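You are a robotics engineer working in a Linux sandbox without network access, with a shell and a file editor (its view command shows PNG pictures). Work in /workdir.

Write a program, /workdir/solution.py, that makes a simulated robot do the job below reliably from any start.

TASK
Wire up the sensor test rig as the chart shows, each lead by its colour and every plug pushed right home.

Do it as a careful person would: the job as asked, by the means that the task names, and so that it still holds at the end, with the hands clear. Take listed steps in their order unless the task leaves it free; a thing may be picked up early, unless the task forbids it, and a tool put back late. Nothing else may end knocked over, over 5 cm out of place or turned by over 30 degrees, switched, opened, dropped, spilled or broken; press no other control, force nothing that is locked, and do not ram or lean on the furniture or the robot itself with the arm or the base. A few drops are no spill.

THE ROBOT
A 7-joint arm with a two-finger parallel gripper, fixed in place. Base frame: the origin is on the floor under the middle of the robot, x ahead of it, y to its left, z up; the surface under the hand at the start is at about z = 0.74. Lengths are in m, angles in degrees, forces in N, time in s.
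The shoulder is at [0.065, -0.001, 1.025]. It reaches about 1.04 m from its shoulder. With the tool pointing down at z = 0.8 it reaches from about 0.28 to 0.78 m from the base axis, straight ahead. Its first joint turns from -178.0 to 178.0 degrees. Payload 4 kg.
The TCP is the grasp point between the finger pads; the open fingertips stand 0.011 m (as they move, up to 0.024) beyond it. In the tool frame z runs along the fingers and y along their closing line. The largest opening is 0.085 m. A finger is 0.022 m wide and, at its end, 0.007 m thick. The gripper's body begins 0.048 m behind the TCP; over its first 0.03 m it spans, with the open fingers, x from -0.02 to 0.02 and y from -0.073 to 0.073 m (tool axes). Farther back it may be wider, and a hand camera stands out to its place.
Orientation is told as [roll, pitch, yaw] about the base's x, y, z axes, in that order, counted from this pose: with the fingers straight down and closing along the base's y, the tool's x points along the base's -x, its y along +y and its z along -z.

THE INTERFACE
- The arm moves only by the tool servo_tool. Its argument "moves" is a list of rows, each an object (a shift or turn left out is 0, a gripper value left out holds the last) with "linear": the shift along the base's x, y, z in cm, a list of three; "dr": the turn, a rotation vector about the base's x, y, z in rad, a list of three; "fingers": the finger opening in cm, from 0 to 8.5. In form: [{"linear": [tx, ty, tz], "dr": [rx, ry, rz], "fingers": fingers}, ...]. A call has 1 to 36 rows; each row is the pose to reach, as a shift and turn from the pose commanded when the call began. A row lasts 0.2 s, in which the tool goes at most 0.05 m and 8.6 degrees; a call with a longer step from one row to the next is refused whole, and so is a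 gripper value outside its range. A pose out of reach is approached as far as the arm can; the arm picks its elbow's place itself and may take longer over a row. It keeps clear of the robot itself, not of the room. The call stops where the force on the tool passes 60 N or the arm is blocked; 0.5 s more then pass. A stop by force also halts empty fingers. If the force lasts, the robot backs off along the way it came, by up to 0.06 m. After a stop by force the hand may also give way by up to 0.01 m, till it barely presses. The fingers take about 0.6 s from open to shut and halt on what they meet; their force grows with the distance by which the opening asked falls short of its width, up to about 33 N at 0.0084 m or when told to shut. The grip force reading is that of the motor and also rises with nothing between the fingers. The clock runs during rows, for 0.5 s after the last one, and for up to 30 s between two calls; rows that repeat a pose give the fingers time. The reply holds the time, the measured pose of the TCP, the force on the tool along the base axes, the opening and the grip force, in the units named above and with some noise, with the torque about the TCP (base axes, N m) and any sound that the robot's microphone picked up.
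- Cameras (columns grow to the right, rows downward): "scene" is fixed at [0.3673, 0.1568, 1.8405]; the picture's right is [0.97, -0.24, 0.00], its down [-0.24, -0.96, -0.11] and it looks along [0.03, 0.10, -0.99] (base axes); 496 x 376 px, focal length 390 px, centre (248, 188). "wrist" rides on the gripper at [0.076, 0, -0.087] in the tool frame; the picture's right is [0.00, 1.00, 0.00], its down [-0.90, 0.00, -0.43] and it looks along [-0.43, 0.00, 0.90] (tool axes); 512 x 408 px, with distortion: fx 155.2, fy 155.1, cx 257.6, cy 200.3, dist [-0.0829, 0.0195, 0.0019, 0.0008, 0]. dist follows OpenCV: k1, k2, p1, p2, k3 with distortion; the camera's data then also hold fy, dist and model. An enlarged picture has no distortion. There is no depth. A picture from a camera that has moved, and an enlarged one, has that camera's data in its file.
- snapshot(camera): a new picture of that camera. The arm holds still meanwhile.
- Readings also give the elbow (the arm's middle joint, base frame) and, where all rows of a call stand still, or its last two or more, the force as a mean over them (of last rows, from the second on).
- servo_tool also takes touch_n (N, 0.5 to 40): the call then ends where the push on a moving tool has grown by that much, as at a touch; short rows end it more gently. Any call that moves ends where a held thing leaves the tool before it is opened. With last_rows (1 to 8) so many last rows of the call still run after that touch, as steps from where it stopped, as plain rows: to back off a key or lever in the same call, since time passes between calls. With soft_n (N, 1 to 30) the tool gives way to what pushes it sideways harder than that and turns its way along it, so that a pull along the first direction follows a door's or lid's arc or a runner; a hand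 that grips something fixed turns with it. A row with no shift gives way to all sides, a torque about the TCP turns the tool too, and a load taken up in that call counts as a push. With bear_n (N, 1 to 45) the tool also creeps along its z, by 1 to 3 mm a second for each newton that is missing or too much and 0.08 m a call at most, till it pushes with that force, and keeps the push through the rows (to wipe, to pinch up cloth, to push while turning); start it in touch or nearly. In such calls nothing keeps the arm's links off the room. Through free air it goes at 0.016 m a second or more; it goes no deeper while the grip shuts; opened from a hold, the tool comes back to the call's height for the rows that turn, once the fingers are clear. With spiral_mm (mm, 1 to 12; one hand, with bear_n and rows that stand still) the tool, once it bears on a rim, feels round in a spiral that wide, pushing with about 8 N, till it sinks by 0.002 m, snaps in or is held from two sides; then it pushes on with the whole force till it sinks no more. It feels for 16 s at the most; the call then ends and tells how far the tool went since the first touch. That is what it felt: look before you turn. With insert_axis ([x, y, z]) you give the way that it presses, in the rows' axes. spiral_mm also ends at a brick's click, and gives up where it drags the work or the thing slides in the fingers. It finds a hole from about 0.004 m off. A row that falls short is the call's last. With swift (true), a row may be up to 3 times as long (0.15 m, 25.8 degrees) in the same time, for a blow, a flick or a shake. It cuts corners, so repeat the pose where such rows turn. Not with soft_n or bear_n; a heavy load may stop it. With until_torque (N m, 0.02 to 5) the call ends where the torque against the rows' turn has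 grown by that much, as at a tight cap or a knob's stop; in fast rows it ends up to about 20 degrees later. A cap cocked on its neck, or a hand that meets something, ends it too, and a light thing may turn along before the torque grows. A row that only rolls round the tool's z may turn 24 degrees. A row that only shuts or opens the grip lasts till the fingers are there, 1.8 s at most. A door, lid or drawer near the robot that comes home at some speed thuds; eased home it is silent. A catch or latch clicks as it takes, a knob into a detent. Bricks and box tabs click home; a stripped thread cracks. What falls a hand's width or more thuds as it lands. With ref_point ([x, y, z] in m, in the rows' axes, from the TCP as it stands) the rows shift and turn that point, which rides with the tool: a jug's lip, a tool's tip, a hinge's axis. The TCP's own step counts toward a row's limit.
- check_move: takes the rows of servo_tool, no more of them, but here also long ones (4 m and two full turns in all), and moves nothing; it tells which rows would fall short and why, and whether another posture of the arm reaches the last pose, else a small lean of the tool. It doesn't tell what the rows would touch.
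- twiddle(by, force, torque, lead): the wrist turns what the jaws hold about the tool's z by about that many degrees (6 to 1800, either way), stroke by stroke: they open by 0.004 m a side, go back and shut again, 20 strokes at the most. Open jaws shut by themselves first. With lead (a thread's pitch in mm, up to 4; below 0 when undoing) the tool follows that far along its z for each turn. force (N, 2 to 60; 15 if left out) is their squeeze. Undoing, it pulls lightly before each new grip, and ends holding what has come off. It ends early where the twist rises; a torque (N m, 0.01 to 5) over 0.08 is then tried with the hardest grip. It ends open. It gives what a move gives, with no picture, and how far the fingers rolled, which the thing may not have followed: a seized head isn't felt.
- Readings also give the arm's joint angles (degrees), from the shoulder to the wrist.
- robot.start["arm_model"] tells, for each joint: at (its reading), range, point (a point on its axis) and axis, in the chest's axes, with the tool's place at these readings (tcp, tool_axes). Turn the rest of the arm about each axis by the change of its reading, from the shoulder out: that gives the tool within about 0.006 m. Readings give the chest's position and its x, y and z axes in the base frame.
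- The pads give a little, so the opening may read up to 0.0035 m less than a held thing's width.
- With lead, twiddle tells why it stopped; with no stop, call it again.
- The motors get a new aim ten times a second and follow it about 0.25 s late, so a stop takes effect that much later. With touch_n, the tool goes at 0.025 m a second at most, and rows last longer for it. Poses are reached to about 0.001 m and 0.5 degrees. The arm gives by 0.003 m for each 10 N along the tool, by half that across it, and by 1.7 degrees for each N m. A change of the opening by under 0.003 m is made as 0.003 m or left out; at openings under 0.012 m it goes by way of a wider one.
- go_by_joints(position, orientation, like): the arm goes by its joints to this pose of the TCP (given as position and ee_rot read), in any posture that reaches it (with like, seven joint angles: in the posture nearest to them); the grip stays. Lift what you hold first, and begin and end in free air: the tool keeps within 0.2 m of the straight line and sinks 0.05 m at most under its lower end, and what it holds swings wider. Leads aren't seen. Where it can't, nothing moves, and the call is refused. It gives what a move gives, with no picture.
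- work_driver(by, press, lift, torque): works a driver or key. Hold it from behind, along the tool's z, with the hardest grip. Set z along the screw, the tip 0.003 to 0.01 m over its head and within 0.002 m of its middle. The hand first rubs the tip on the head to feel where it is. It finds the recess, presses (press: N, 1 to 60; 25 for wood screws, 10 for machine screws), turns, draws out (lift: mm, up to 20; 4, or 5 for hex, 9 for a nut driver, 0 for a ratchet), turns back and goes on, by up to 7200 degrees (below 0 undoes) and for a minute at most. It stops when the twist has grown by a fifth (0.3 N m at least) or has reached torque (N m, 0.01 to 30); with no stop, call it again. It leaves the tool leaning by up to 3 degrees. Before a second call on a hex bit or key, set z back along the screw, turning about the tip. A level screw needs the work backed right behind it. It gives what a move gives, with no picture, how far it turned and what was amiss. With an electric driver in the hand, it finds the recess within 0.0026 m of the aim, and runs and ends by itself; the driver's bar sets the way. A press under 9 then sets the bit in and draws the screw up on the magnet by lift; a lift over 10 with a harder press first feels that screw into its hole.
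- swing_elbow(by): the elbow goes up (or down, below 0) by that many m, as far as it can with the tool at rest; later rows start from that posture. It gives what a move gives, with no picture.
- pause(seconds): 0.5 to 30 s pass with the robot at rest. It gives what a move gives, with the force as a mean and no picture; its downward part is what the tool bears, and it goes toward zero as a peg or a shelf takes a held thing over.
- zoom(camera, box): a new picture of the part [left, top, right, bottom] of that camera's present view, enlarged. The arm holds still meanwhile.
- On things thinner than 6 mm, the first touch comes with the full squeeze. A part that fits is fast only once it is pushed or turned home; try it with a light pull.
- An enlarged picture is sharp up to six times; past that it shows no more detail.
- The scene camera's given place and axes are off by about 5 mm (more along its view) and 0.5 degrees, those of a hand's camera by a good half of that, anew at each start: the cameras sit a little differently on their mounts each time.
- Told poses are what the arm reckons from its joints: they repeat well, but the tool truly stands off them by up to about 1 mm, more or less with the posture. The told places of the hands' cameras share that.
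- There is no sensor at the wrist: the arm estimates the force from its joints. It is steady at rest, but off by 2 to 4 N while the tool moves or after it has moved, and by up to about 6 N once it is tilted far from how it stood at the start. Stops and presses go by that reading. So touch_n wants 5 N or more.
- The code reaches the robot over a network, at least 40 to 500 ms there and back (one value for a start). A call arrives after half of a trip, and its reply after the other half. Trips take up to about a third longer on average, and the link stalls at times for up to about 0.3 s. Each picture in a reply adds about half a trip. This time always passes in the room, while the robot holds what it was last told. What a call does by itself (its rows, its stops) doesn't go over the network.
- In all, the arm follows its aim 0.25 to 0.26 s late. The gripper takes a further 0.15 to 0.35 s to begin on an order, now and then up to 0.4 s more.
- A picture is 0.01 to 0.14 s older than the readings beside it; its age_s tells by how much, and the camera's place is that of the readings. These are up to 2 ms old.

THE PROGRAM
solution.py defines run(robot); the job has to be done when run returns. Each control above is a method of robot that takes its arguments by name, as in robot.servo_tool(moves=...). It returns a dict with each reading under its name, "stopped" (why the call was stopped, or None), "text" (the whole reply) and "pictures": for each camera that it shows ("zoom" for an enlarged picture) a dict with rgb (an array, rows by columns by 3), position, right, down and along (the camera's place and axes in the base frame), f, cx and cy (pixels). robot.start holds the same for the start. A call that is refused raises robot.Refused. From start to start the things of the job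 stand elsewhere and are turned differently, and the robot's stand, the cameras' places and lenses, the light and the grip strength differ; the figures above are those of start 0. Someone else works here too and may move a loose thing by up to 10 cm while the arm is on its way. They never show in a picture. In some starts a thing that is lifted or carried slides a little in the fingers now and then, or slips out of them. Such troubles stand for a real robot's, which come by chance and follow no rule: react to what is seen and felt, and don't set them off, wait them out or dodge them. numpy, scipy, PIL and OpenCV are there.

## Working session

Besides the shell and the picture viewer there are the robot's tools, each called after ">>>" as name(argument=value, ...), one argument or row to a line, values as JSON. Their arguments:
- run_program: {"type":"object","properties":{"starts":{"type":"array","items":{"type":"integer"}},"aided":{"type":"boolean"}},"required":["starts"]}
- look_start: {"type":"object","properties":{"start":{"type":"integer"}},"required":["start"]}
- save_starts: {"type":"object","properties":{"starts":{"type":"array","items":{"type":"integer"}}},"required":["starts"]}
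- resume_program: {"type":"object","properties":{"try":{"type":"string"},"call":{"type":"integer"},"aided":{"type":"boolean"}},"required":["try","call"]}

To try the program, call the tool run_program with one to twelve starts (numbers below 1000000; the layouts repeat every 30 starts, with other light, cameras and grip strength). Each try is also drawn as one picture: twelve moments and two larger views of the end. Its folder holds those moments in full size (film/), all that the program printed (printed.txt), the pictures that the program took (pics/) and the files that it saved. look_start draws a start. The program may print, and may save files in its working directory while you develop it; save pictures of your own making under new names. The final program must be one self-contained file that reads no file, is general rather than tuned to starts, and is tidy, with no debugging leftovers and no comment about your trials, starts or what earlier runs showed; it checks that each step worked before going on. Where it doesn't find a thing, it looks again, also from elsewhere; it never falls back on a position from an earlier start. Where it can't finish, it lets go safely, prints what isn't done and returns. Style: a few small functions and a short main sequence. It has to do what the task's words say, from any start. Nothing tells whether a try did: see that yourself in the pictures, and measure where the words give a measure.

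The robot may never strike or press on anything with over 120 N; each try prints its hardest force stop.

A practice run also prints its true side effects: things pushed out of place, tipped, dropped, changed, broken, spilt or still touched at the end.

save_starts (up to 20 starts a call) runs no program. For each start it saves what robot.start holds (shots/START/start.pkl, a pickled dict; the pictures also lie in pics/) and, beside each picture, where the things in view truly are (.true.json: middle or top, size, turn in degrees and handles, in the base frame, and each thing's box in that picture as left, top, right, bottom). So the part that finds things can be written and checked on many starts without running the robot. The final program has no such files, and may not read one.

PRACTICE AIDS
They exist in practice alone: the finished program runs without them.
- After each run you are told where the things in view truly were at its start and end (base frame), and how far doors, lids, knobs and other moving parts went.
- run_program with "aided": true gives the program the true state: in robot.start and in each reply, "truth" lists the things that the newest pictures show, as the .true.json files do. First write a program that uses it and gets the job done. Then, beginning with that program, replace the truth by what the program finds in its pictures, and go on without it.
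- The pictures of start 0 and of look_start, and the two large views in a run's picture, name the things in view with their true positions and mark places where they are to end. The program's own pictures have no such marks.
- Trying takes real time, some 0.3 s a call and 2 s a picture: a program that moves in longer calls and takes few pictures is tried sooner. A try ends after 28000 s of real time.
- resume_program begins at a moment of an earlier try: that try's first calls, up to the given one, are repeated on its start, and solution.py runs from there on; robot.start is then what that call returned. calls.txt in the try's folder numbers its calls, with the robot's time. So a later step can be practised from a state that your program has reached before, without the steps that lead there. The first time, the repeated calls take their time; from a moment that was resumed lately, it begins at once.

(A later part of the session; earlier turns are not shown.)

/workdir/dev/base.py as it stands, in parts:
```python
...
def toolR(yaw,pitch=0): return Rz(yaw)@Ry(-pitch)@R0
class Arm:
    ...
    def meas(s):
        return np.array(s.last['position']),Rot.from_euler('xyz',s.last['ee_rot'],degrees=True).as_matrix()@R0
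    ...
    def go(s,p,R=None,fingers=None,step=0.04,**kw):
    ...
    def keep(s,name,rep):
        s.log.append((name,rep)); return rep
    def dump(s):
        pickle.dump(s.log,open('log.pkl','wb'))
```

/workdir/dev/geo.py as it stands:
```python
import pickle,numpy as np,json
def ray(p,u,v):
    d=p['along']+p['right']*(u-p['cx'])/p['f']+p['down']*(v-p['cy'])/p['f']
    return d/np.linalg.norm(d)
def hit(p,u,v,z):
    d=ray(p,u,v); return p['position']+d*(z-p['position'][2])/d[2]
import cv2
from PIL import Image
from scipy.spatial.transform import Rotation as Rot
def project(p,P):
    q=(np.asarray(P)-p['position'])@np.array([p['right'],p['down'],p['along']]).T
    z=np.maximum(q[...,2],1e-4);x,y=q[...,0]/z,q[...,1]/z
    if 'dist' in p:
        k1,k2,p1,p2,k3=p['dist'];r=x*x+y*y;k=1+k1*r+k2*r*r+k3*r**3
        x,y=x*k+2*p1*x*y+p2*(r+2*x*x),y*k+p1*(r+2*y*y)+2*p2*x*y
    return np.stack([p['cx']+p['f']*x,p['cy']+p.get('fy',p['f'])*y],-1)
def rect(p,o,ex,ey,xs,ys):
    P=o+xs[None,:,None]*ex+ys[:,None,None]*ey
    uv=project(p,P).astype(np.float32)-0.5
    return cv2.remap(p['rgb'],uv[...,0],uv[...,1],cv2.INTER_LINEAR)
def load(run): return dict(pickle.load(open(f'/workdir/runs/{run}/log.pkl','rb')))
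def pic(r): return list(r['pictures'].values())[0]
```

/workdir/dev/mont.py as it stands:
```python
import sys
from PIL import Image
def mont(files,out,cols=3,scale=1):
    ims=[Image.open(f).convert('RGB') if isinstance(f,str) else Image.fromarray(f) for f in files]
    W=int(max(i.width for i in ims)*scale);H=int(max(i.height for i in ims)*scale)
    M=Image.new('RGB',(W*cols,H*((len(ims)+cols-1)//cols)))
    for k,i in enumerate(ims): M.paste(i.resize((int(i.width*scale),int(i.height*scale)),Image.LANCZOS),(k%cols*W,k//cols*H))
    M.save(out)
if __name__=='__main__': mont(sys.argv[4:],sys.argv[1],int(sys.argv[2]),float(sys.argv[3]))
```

View /tmp/a.png

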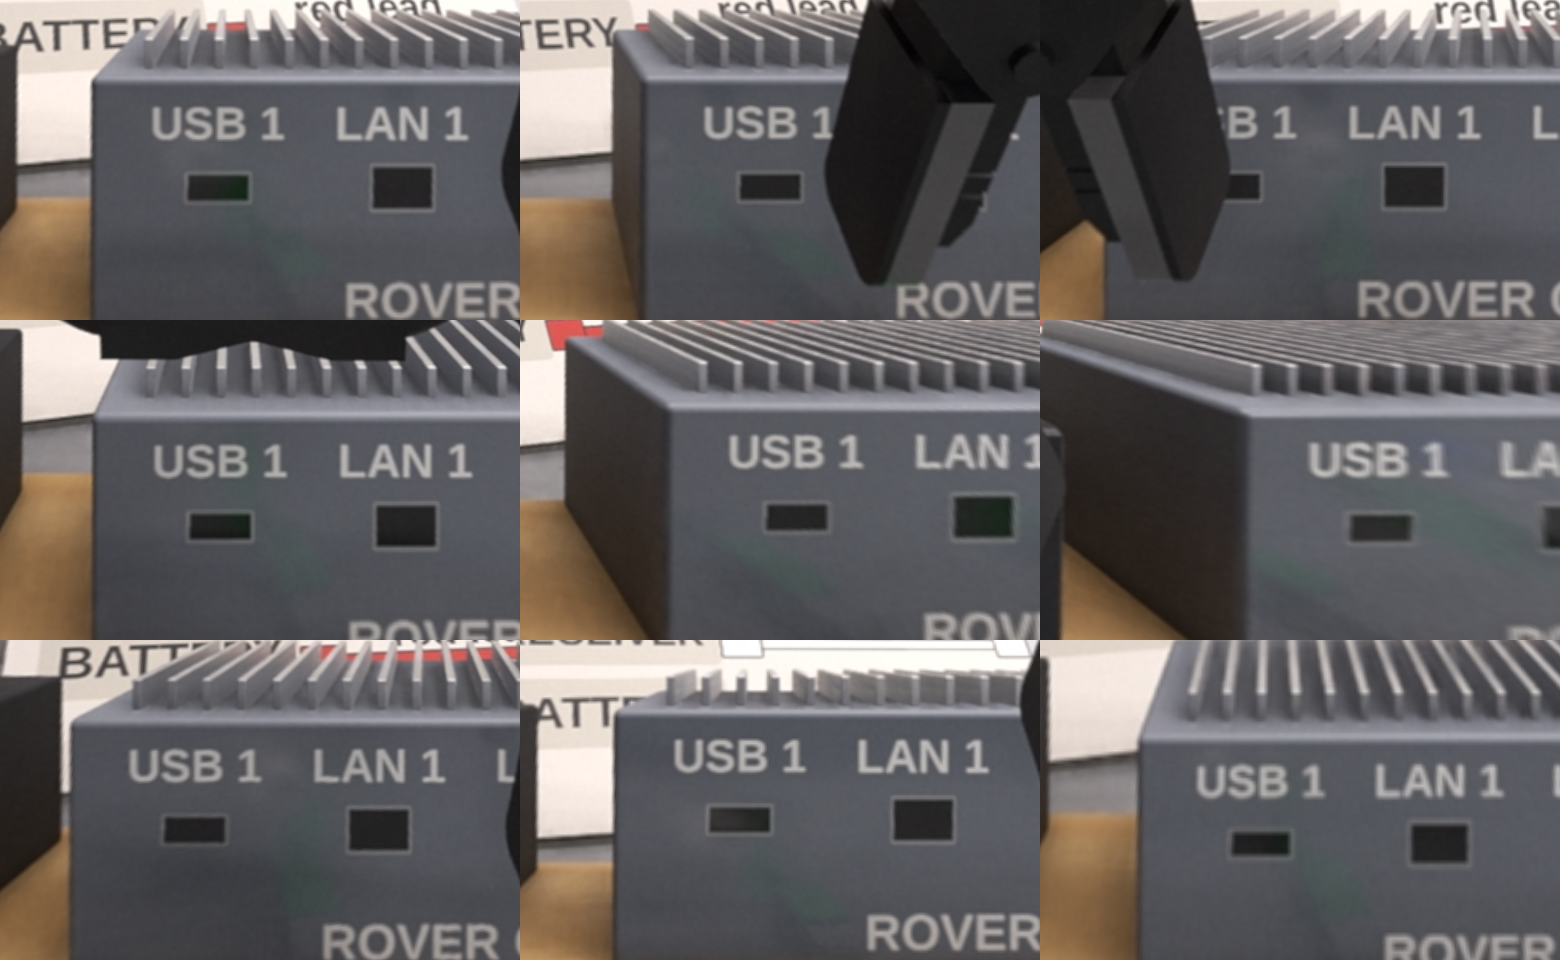

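View /tmp/b.png

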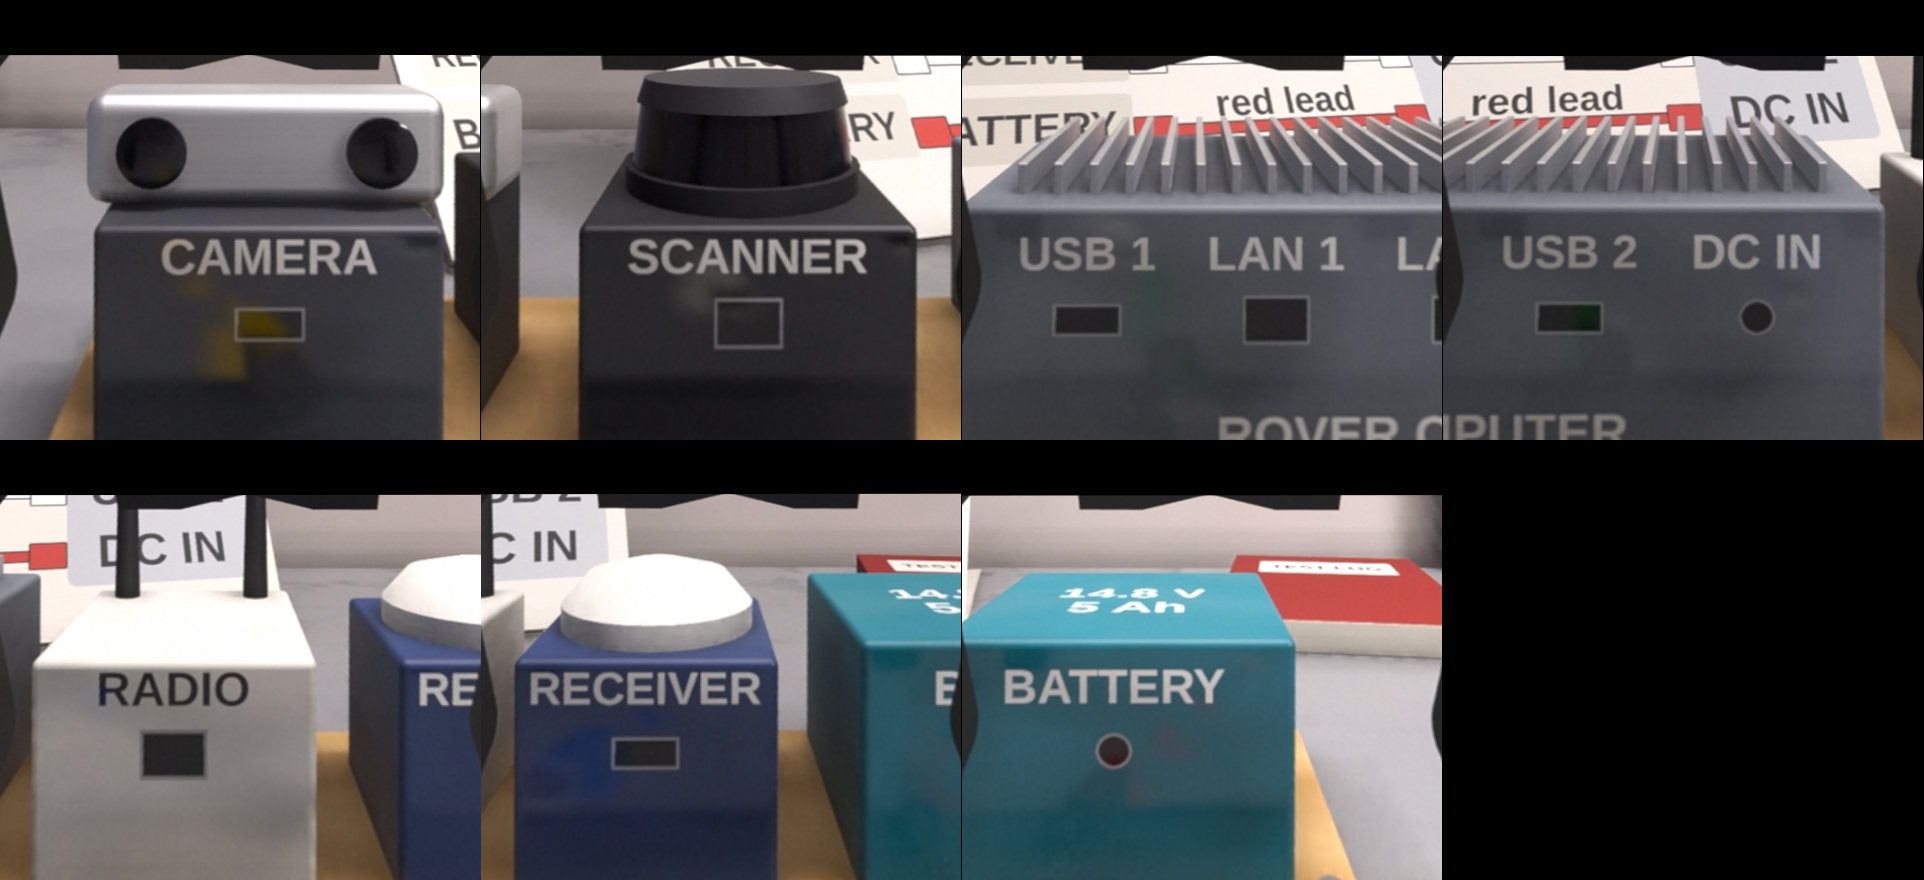

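```bash
cd /workdir/dev; cat > t2.py <<'E'
from geo import *
from mont import mont
from scipy.optimize import least_squares
L=load('004_start0');L3=load('003_start0')
o=np.array([0.2766,0.643,0]);u=np.array([0.511,-0.5225,0]);u/=np.linalg.norm(u);n=np.array([-u[1],u[0],0]);Z=np.array([0,0,1.])
# hand-read centres in the rectified pictures (plane 0.008)
obs=[]
def add(p,name,s,z): obs.append((p,name,project(p,o+0.008*n+s*u+z*Z)))
for k,nm,x,y in [(0,'USB1',218,188),(0,'LAN1',402,188),(1,'USB1',770,187),(2,'LAN1',1415,186),(3,'USB1',220,527),(3,'LAN1',406,527),(4,'USB1',797,518),(4,'LAN1',983,517),(5,'USB1',1381,528),(6,'USB1',194,830),(6,'LAN1',379,830),(7,'USB1',740,820),(7,'LAN1',923,820),(8,'USB1',1260,844),(8,'LAN1',1439,843)]:
    add(pic(L[f'c{k}']),nm,0.2+(x%520)*0.00025,0.82-(y%320)*0.00025)
for s,nm,x,y in [(0.05,'CAM',270,325),(0.15,'SCAN',749,323),(0.28,'USB1',1087,320),(0.28,'LAN1',1276,320),(.40,'USB2',1569,318),(.40,'DC',1757,317),(.51,'RADIO',174,754),(.59,'REC',645,753),(.68,'BAT',1114,751)]:
    add(pic(L3[f'z{s}']),nm,s-.06+(x%481)*0.00025,0.85-(y%440)*0.00025)
names=['CAM','SCAN','USB1','LAN1','USB2','DC','RADIO','REC','BAT']
def corr(p,c):
    A=np.array([p['right'],p['down'],p['along']]).T
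    q=dict(p);q['position']=p['position']+A@c[:3];B=A@Rot.from_rotvec(c[3:]).as_matrix();q['right'],q['down'],q['along']=B.T;return q
def res(x):
    c=x[:6];d,a,z=x[6:9];S=dict(zip(names,x[9:]))
    return np.concatenate([project(corr(p,c),o+d*n+S[nm]*(u+a*n)+z*Z)-uv for p,nm,uv in obs]+[c[:3]/0.01,c[3:]/0.02])
r=least_squares(res,np.r_[np.zeros(6),0,0,.78,.05,.15,.25,.29,.37,.42,.5,.57,.66],x_scale=0.001)
np.set_printoptions(precision=4,suppress=True,linewidth=150)
print(r.x[:9],dict(zip(names,r.x[9:].round(4))));print(r.fun.round(1))
c=r.x[:6];d,a,z=r.x[6:9];S=dict(zip(names,r.x[9:]))
ims=[]
u2=u+a*n;u2/=np.linalg.norm(u2)
for s,nm in [(0.05,'CAM'),(.15,'SCAN'),(.28,'USB1'),(.28,'LAN1'),(.4,'USB2'),(.4,'DC'),(.51,'RADIO'),(.59,'REC'),(.68,'BAT')]:
    im=rect(corr(pic(L3[f'z{s}']),c),o+d*n+S[nm]*(u+a*n)+z*Z,u2,Z,np.arange(-.01,.01,0.00005),np.arange(.01,-.01,-0.00005));ims.append(im)
    g=im.astype(float).mean(2);h=g[180:220].mean(0);v=g[:,180:220].mean(1)
    print(nm,(200+np.argmax(h[200:])-np.argmax(h[:200]))*.05,(200+np.argmax(v[200:])-np.argmax(v[:200]))*.05)
mont(ims,'/tmp/a.png',5)
print(o+d*n+S['LAN1']*(u+a*n)+z*Z,u2)
E
python3 t2.py
```

```text
[ 0.0012  0.0007  0.0032  0.0003 -0.0006 -0.0018 -0.0154  0.0101  0.7802] {'CAM': np.float64(0.055), 'SCAN': np.float64(0.1547), 'USB1': np.float64(0.2544), 'LAN1': np.float64(0.2945), 'USB2': np.float64(0.3746), 'DC': np.float64(0.4147), 'RADIO': np.float64(0.4945), 'REC': np.float64(0.5723), 'BAT': np.float64(0.6595)}
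[-0.9 -0.  -1.1  0.1  0.  -0.5  0.4 -0.5  0.1 -0.   0.3  0.3  0.3 -0.1  0.1 -0.2 -0.2 -0.1 -0.2 -0.5  0.2 -0.3  0.4  0.3 -0.   0.4  0.   0.4  0.1
  0.2 -0.  -0.3  0.   0.2  0.3  0.   0.1  0.4  0.   0.4  0.   0.2 -0.  -0.4 -0.  -0.1  0.   0.1  0.1  0.1  0.3  0.  -0.  -0.1]
CAM 13.9 6.550000000000001
SCAN 13.700000000000001 9.75
USB1 14.100000000000001 6.300000000000001
LAN1 13.75 10.100000000000001
USB2 14.100000000000001 6.6000000000000005
DC 7.3500000000000005 7.300000000000001
RADIO 15.600000000000001 11.950000000000001
REC 13.950000000000001 6.300000000000001
BAT 7.15 7.050000000000001
[0.4736 0.4238 0.7802] [ 0.7064 -0.7078  0.    ]
```

View /tmp/a.png

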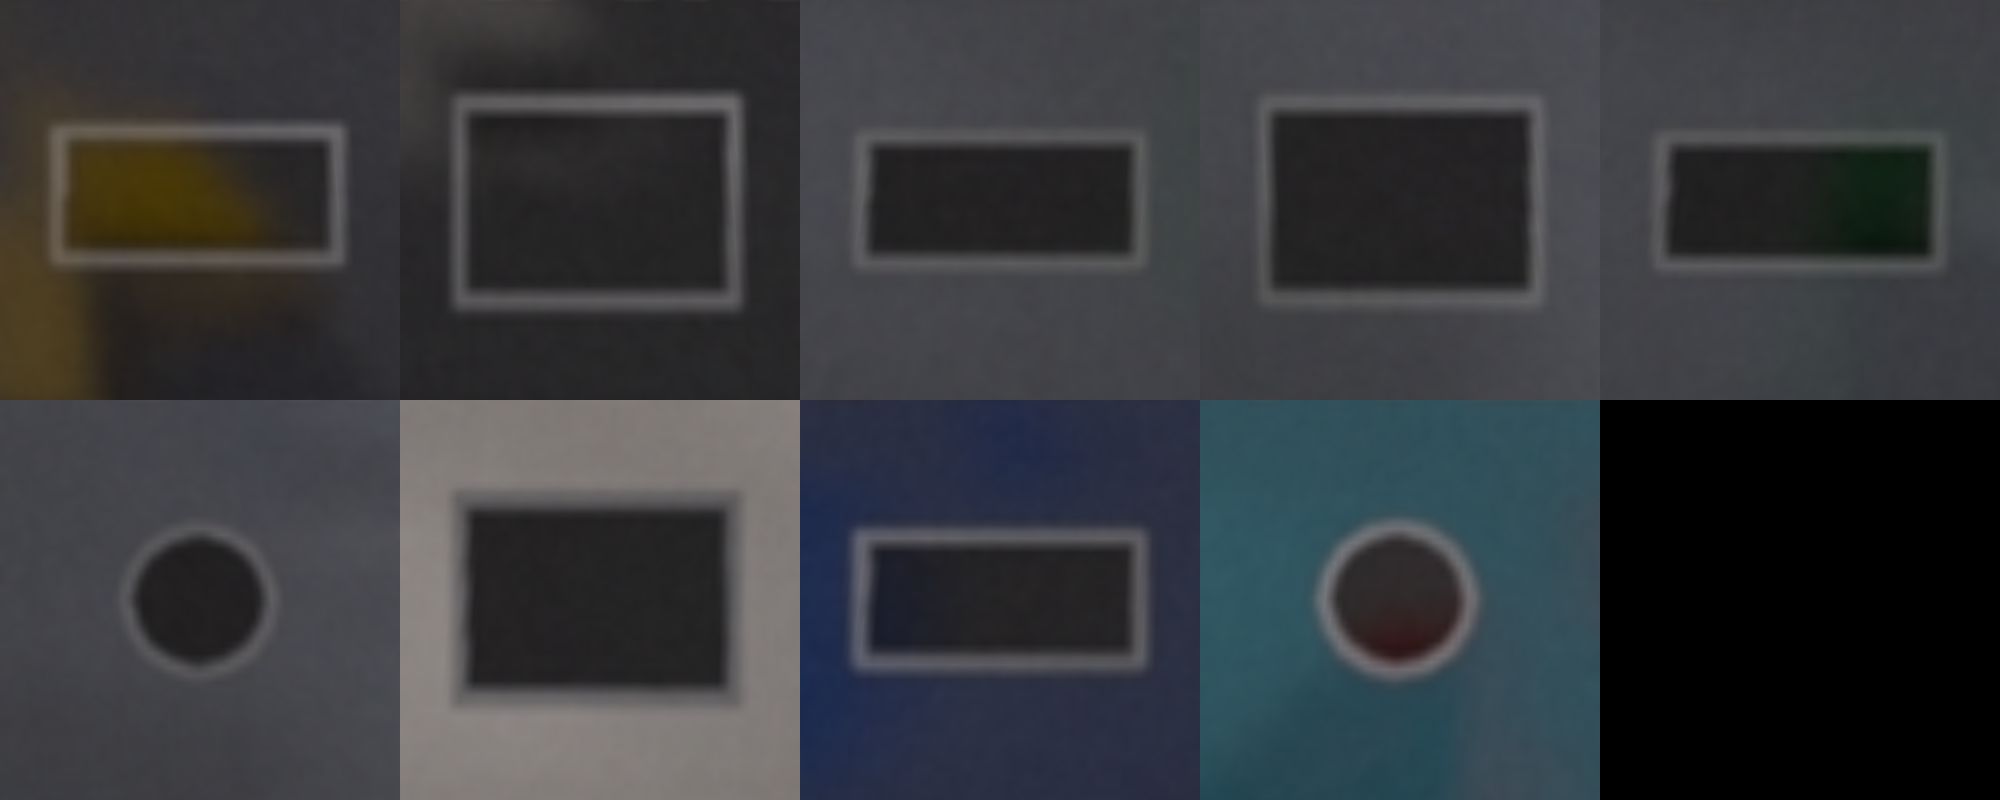

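```bash
cd /workdir/dev; cat >> geo.py <<'E'
def corr(p,c):
    A=np.array([p['right'],p['down'],p['along']]).T
    q=dict(p);q['position']=p['position']+A@c[:3];B=A@Rot.from_rotvec(c[3:]).as_matrix();q['right'],q['down'],q['along']=B.T;return q
C0=np.array([ 0.0012,0.0007,0.0032,0.0003,-0.0006,-0.0018])
Z=np.array([0,0,1.])
def dirn(a): return np.array([np.cos(np.radians(a)),np.sin(np.radians(a)),0])
def grid(im,step=50):
    im=im.copy();im[::step,::2]=(255,0,255);im[::2,::step]=(255,0,255);return im
np.set_printoptions(precision=4,suppress=True,linewidth=150)
E
cat > t3.py <<'E'
from geo import *
from mont import mont
L=load('004_start0');L3=load('003_start0')
ims=[]
for nm,P,y,zs in [('yel',[0.267,0.554,0.746],26,[.752,.750]),('whi',[0.292,0.452,0.744],22,[.749,.7468])]:
  for k in '01':
    for z in zs:
        im=rect(corr(pic(L[nm+k]),C0),np.r_[P[:2],z],dirn(y),dirn(y-90),np.arange(-.03,.03,.0001),np.arange(-.015,.015,.0001))
        ims.append(grid(im))
mont(ims,'/tmp/a.png',2,1.4)
E
python3 t3.py
```

```text
(no output)
```

View /tmp/a.png

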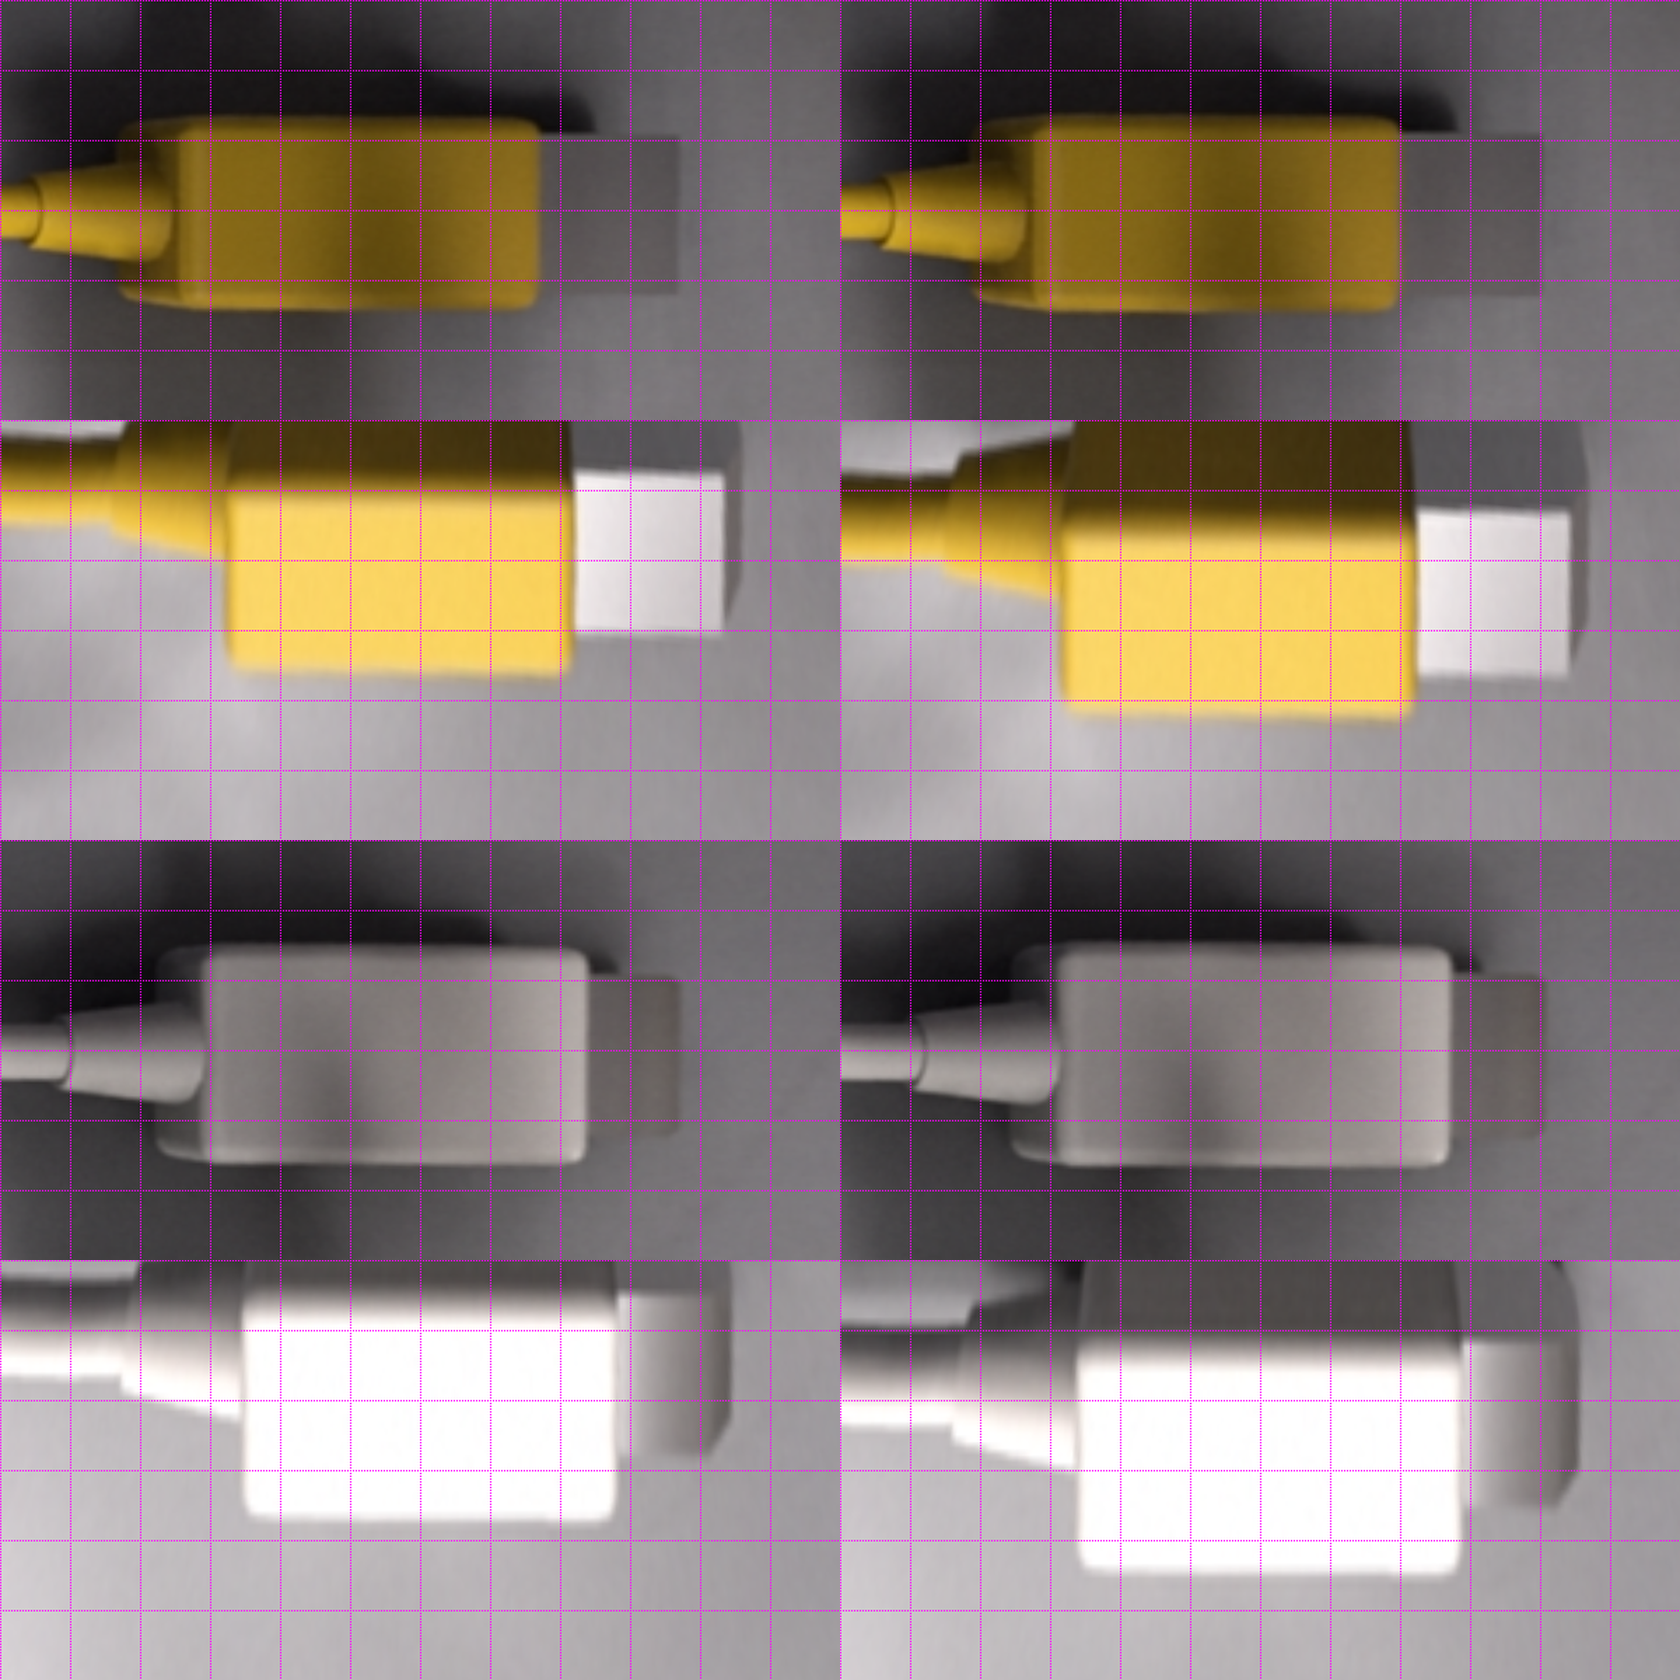

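```bash
cd /workdir/dev; cat > kin.py <<'E'
from geo import *
from base import toolR
class Kin:
    def __init__(s,start):
        m=start['arm_model'];c=np.array(start['chest position'])
        s.at=np.array(m['at']);s.pt=np.array(m['point'])+c;s.ax=np.array(m['axis']);s.ax/=np.linalg.norm(s.ax,axis=1)[:,None]
        s.tcp=np.array(m['tcp'])+c;s.R=np.array(m['tool_axes']).T;s.rng=np.array(m['range'])
    def fk(s,q):
        R=np.eye(3);t=np.zeros(3);A=[];P=[]
        for a,p,E in zip(s.ax,s.pt,Rot.from_rotvec(s.ax*np.radians(q-s.at)[:,None]).as_matrix()):
            A.append(R@a);P.append(R@p+t);t=t+R@(p-E@p);R=R@E
        tcp=R@s.tcp+t;A=np.array(A)
        return tcp,R@s.R,np.r_[np.cross(A,tcp-np.array(P)).T,A.T]
    def ik(s,p,R,j3,q0=None):
        az=np.degrees(np.arctan2(p[1],p[0]))
        q=np.array([az+j3*.6,45,j3,90,0,45,180.]) if q0 is None else np.array(q0,float);q[2]=j3
        free=[0,1,3,4,5,6]
        for it in range(60):
            t,Q,J=s.fk(q);e=np.r_[p-t,Rot.from_matrix(R@Q.T).as_rotvec()]
            if np.abs(e).max()<1e-4: return q
            J=J[:,free];d=np.linalg.solve(J.T@J+1e-4*np.eye(6),J.T@e);q[free]+=np.degrees(d/max(1,np.abs(d).max()/.3))
if __name__=='__main__':
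    np.set_printoptions(precision=0)
    K=Kin(pickle.load(open('../shots/0/start.pkl','rb')))
    print(K.fk(np.array([60.4, 38.5, 12.9, 117.7, 37.9, -6.9, 133.1]))[0]*1000)
    c=np.array([0.502,0.3955,0.80])
    for pitch in (0,15):
      for yaw,c in [(45,c),(0,np.array([.60,-.1,.8]))]:
        u=dirn(yaw-90);n=dirn(yaw)
        for sp,back,dy in [(-.28,.02,0),(-.08,.02,0),(0,.02,0),(.08,.02,0),(.16,.02,0),(.325,.02,0),(.1,.12,25),(-.2,.12,-25),(.35,.1,30),(0,.15,-60),(0,.15,60)]:
            p=c+sp*u-back*n;out=[]
            for j3 in (-60,-30,0,30,60):
                q=K.ik(p,toolR(yaw+dy,pitch),j3);out.append('  --   --' if q is None else '%4.0f %4.0f'%(q[6],q[5]))
            print(pitch,yaw,sp,dy,'\t',' | '.join(out))
E
python3 kin.py
```

```text
[413. 414. 801.]
0 45 -0.28 0 	  127   76 |  140   65 |  157   61 |  173   65 |  187   76
0 45 -0.08 0 	  139   71 |  156   58 |  175   54 |  195   58 |  211   71
0 45 0 0 	  147   71 |  164   58 |  183   53 |  203   57 |  219   70
0 45 0.08 0 	  156   72 |  172   59 |  191   55 |  210   59 |  226   72
0 45 0.16 0 	  166   74 |  181   62 |  199   58 |  217   62 |  231   74
0 45 0.325 0 	  191   82 |  200   74 |  212   71 |  224   74 |  234   83
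0 45 0.1 25 	  176   62 |  196   47 |  221   43 |  245   47 |  265   61
0 45 -0.2 -25 	   92   63 |  112   48 |  136   44 |  159   48 |  179   62
0 45 0.35 30 	  218   76 |  231   65 |  248   61 |  264   65 |  278   76
0 45 0 -60 	   75   57 |   98   42 |  124   37 |  151   41 |  172   56
0 45 0 60 	  195   57 |  218   42 |  244   37 |  271   41 |  292   56
0 0 -0.28 0 	  122   68 |  140   54 |  161   50 |  182   54 |  199   68
0 0 -0.08 0 	  141   65 |  159   51 |  182   46 |  205   51 |  223   65
0 0 0 0 	  150   66 |  169   52 |  191   47 |  213   52 |  231   66
0 0 0.08 0 	  161   68 |  178   54 |  199   50 |  220   54 |  237   68
0 0 0.16 0 	  172   71 |  187   59 |  207   55 |  226   59 |  242   71
0 0 0.325 0 	  197   82 |  207   73 |  219   70 |  232   73 |  242   82
0 0 0.1 25 	  184   60 |  205   44 |  231   40 |  256   44 |  277   59
0 0 -0.2 -25 	   92   56 |  114   40 |  142   36 |  169   40 |  191   55
0 0 0.35 30 	  227   77 |  240   66 |  256   62 |  272   66 |  285   77
0 0 0 -60 	   82   53 |  106   37 |  135   32 |  163   37 |  186   52
0 0 0 60 	  202   53 |  226   37 |  255   32 |  283   37 |  306   52
15 45 -0.28 0 	  135   28 |  164    7 |  285   10 |  299   24 |  303   44
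15 45 -0.08 0 	  191   41 |  226   27 |  264   29 |  287   41 |  300   61
15 45 0 0 	  204   49 |  232   37 |  262   38 |  283   49 |  296   68
15 45 0.08 0 	  216   57 |  238   47 |  261   48 |  279   57 |  290   74
15 45 0.16 0 	  228   68 |  243   60 |  259   60 |  272   68 |  281   81
15 45 0.325 0 	   --   -- |   --   -- |   --   -- |   --   -- |   --   --
15 45 0.1 25 	  255   68 |  274   60 |  293   61 |  308   69 |  319   84
15 45 -0.2 -25 	  125   27 |  132    6 |  302    9 |  304   23 |  306   41
15 45 0.35 30 	   --   -- |   --   -- |   --   -- |   --   -- |   --   --
15 45 0 -60 	  128   43 |  151   22 |  203   16 |  243   26 |  258   47
15 45 0 60 	  282   69 |  304   59 |  324   59 |  343   66 |  358   81
15 0 -0.28 0 	  102   56 |  117   36 |  147   26 |  185   29 |  209   46
15 0 -0.08 0 	  123   48 |  142   27 |  185   20 |  224   28 |  243   47
15 0 0 0 	  136   46 |  158   27 |  201   22 |  236   31 |  252   51
15 0 0.08 0 	  150   47 |  174   29 |  213   26 |  243   35 |  258   55
15 0 0.16 0 	  165   49 |  189   34 |  222   32 |  248   41 |  262   60
15 0 0.325 0 	  194   59 |  211   49 |  233   48 |  250   56 |  261   71
15 0 0.1 25 	  188   40 |  224   25 |  264   28 |  287   39 |  300   60
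15 0 -0.2 -25 	   65   55 |   77   33 |  103   20 |  156   18 |  194   33
15 0 0.35 30 	  236   65 |  254   57 |  272   58 |  288   66 |  297   81
15 0 0 -60 	   55   56 |   66   33 |   90   20 |  142   17 |  185   31
15 0 0 60 	  218   39 |  257   28 |  292   32 |  313   43 |  327   62
```

```bash
cd /workdir; cat >> dev/base.py <<'E'
Z=np.array([0,0,1.])
def dirn(a): return np.array([np.cos(np.radians(a)),np.sin(np.radians(a)),0])
def zoomat(a,name,P,mag):
    p,R=a.meas(); c=p+R@[0.076,0,-0.087]; ax=R@np.array([[0,1,0],[-.902,0,-.4316],[-.4316,0,.902]]).T
    q=ax.T@(P-c); x,y=q[:2]/q[2]; r2=x*x+y*y; k=1-0.0829*r2+0.0195*r2*r2
    U,V=257.6+155.2*x*k,200.3+155.1*y*k; w,h=256/mag,204/mag
    return a.keep(name,a.r.zoom(camera='wrist',box=[U-w,V-h,U+w,V+h]))
def brief(r): return ' | '.join(l for l in r['text'].split('\n') if not l.startswith(('chest','elbow','joints allow','wrist_t')))
def plugs(r,col): return [t for t in r['truth'] if t['name']==col+' plug']
E
cat dev/base.py > solution.py; cat >> solution.py <<'E'
def run(robot):
    a=Arm(robot); yaw=45; n=dirn(yaw);u=dirn(yaw-90); C=np.array([0.4736,0.4238,0.7815])+0.04*u; PIT=15
    def one(name,P,y,s,body,nose,w):
        P=np.array(P);f=dirn(y);R=toolR(y,PIT)
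        F=P+f*(body-0.014);F[2]=0.74+0.0008+0.011*np.sin(np.radians(PIT))
        T=F-0.024*R[:,2]
        a.go(T+0.07*Z,R,fingers=3.0); a.go(T+0.02*Z); zoomat(a,name+'pre',P,5)
        r=a.go(T,step=0.01);print(brief(r))
        r=a.go(T,fingers=0);print(brief(r),plugs(r,name[:-1]))
        zoomat(a,name+'grip',P,5)
        tip=R.T@(P+f*(body+nose)-np.array(r['position']))
        a.go(T+0.05*Z)
        R=toolR(yaw,PIT);S=C+s*u
        a.go(S-0.04*n-R@tip+0.01*Z,R)
        r=a.go(S-0.008*n-R@tip);print(brief(r))
        r=zoomat(a,name+'sock',S-0.012*n,5);print(plugs(r,name[:-1]))
        for k in range(int((nose+0.008)/0.002)+4):
            r=a.go(a.p+0.002*n); print('   ',np.round([(r['position']+R@tip-S)@v*1000 for v in (n,u,Z)],1),np.round([r['contact_force']@v for v in (n,u,Z)],1),[ (k,v) for k,v in r.items() if 'sound' in k or 'hear' in k],r['text'].split('\n')[-1][:80])
            if r['contact_force']@n<-25: break
        r=zoomat(a,name+'in',S-0.012*n,5);print(plugs(r,name[:-1]))
        a.sync2=a.go(np.array(r0:=a.last['position']))
        r=a.go(a.p,fingers=3.0);print(brief(r))
        a.go(a.p+0.06*Z-0.02*n)
        r=zoomat(a,name+'done',S-0.012*n,5);print(plugs(r,name[:-1]))
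        return a.keep(name+'scene',robot.snapshot(camera='scene'))
    a.go([0.25,0.45,0.9],toolR(26,PIT))
    r=one('yellow1',[0.267,0.554,0.746],26,-0.04,0.011,0.013,0.014)
    print(r['truth'])
    t=min(plugs(r,'yellow'),key=lambda t:t['centre'][2])
    r=one('yellow2',t['centre'],(t['yaw']+90-yaw+90)%180-90+yaw,-0.18,0.011,0.013,0.014)
    a.dump()
E
```

```text
(no output)
```

>>> run_program(
  starts=[0],
  aided=true,
)

```text
start 0: the program ran to its end; ended at 56 s after 59 calls; force stops 0; side effects: none; picture: runs/005_start0/film.png
truly, at the start (base frame, m): blue lead middle [0.509, 0.111, 0.743]; blue plug middle [0.502, 0.235, 0.744], turned -21.0 degrees; blue plug middle [0.598, 0.197, 0.744], turned -21.0 degrees; yellow lead middle [0.141, 0.551, 0.743]; yellow plug middle [0.222, 0.648, 0.746], turned -64.0 degrees; yellow plug middle [0.267, 0.554, 0.746], turned -64.0 degrees; green lead middle [0.37, 0.298, 0.743]; green plug middle [0.434, 0.414, 0.746], turned -60.0 degrees; green plug middle [0.486, 0.324, 0.746], turned -60.0 degrees; white lead middle [0.207, 0.362, 0.743]; white plug middle [0.292, 0.452, 0.744], turned -68.0 degrees; white plug middle [0.331, 0.356, 0.744], turned -68.0 degrees; red lead middle [0.694, 0.014, 0.743]; red plug middle [0.691, 0.138, 0.745], turned -23.0 degrees; red plug middle [0.786, 0.098, 0.745], turned -23.0 degrees
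truly, at the end (base frame, m): blue lead middle [0.509, 0.111, 0.743]; blue plug middle [0.502, 0.235, 0.744], turned -21.0 degrees; blue plug middle [0.598, 0.197, 0.744], turned -21.0 degrees; yellow lead middle [0.337, 0.377, 0.754]; yellow plug middle [0.355, 0.508, 0.751], turned -35.0 degrees; yellow plug middle [0.466, 0.416, 0.782], turned -45.0 degrees; green lead middle [0.37, 0.298, 0.743]; green plug middle [0.434, 0.414, 0.746], turned -60.0 degrees; green plug middle [0.486, 0.324, 0.746], turned -60.0 degrees; white lead middle [0.206, 0.362, 0.742]; white plug middle [0.292, 0.452, 0.744], turned -67.0 degrees; white plug middle [0.331, 0.356, 0.744], turned -68.0 degrees; red lead middle [0.694, 0.014, 0.743]; red plug middle [0.691, 0.138, 0.745], turned -23.0 degrees; red plug middle [0.786, 0.098, 0.745], turned -23.0 degrees; wiring chart middle [0.677, 0.603, 0.873], turned -29.0 degrees
.2]
[{'name': 'yellow plug', 'centre': [0.349, 0.502, 0.782], 'size': [0.014, 0.012, 0.048], 'yaw': -44.0, 'tilt': 90, 'foot_top_z': [0.776, 0.788]}, {'name': 'yellow plug', 'centre': [0.466, 0.416, 0.782], 'size': [0.014, 0.012, 0.048], 'yaw': -45.0, 'tilt': 90, 'foot_top_z': [0.776, 0.788]}]
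    [-5.6 -0.8  0.4] [-0.5  1.3  0.7] [] chest axes: [[1.0, 0.0, 0.0], [0.0, 1.0, 0.0], [0.0, 0.0, 1.0]]
    [-4.2 -0.2  0.4] [-0.8  0.6  1. ] [] chest axes: [[1.0, 0.0, 0.0], [0.0, 1.0, 0.0], [0.0, 0.0, 1.0]]
    [-2.1 -0.5  0.3] [-0.8  2.1  0.7] [] chest axes: [[1.0, 0.0, 0.0], [0.0, 1.0, 0.0], [0.0, 0.0, 1.0]]
    [ 0.4 -0.7  0. ] [-1.1  1.4  1.8] [] chest axes: [[1.0, 0.0, 0.0], [0.0, 1.0, 0.0], [0.0, 0.0, 1.0]]
    [ 1.4 -0.5  0.6] [-3.   1.6  2. ] [] chest axes: [[1.0, 0.0, 0.0], [0.0, 1.0, 0.0], [0.0, 0.0, 1.0]]
    [ 1.6 -0.7  0.6] [-5.8  2.4  3. ] [] chest axes: [[1.0, 0.0, 0.0001], [0.0, 1.0, 0.0001], [-0.0001, -0.0001, 1.0]]
    [ 1.7 -0.8  0.4] [-10.1   3.2   4.2] [] chest axes: [[1.0, 0.0, 0.0002], [0.0, 1.0, 0.0002], [-0.0002, -0.0002, 1.0]]
    [ 1.8 -0.9  0.4] [-12.5   3.2   5. ] [] chest axes: [[1.0, 0.0, 0.0002], [0.0, 1.0, 0.0003], [-0.0002, -0.0003, 1.0]]
    [ 1.9 -0.9  0.4] [-17.5   3.2   6.4] [] chest axes: [[1.0, 0.0, 0.0003], [0.0, 1.0, 0.0004], [-0.0003, -0.0004, 1.0]]
    [ 2.1 -0.9  0.1] [-21.8   3.5   7.3] [] chest axes: [[1.0, 0.0, 0.0004], [0.0, 1.0, 0.0005], [-0.0004, -0.0005, 1.0]]
    [ 2.2 -1.   0.1] [-23.9   3.5   6.8] [] chest axes: [[1.0, 0.0, 0.0004], [0.0, 1.0, 0.0005], [-0.0004, -0.0005, 1.0]]
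    [ 2.3 -1.1 -0.6] [-26.7   4.2   7.2] [] chest axes: [[1.0, 0.0, 0.0005], [0.0, 1.0, 0.0006], [-0.0005, -0.0006, 1.0]]
[{'name': 'yellow plug', 'centre': [0.355, 0.509, 0.781], 'size': [0.014, 0.012, 0.048], 'yaw': -44.0, 'tilt': 90, 'foot_top_z': [0.775, 0.787]}, {'name': 'yellow plug', 'centre': [0.466, 0.416, 0.782], 'size': [0.014, 0.012, 0.048], 'yaw': -45.0, 'tilt': 90, 'foot_top_z': [0.776, 0.788]}]
time_s: 54.5 | position: [0.3516, 0.5053, 0.8086] | ee_rot: [0.0, -14.8, 44.9] | contact_force: [1.6, -1.2, -0.1] | mean force: [0.96, -2.02, 0.15] | grip_width: 0.0299 | grip_force: 0.0 | joint angles: [37.1, 52.1, -44.1, 91.4, 58.4, 46.1, 118.8]
[{'name': 'yellow plug', 'centre': [0.355, 0.508, 0.751], 'size': [0.014, 0.012, 0.048], 'yaw': -35.0, 'tilt': 98, 'foot_top_z': [0.741, 0.76]}, {'name': 'yellow plug', 'centre': [0.466, 0.416, 0.782], 'size': [0.014, 0.012, 0.048], 'yaw': -45.0, 'tilt': 90, 'foot_top_z': [0.776, 0.788]}]
```

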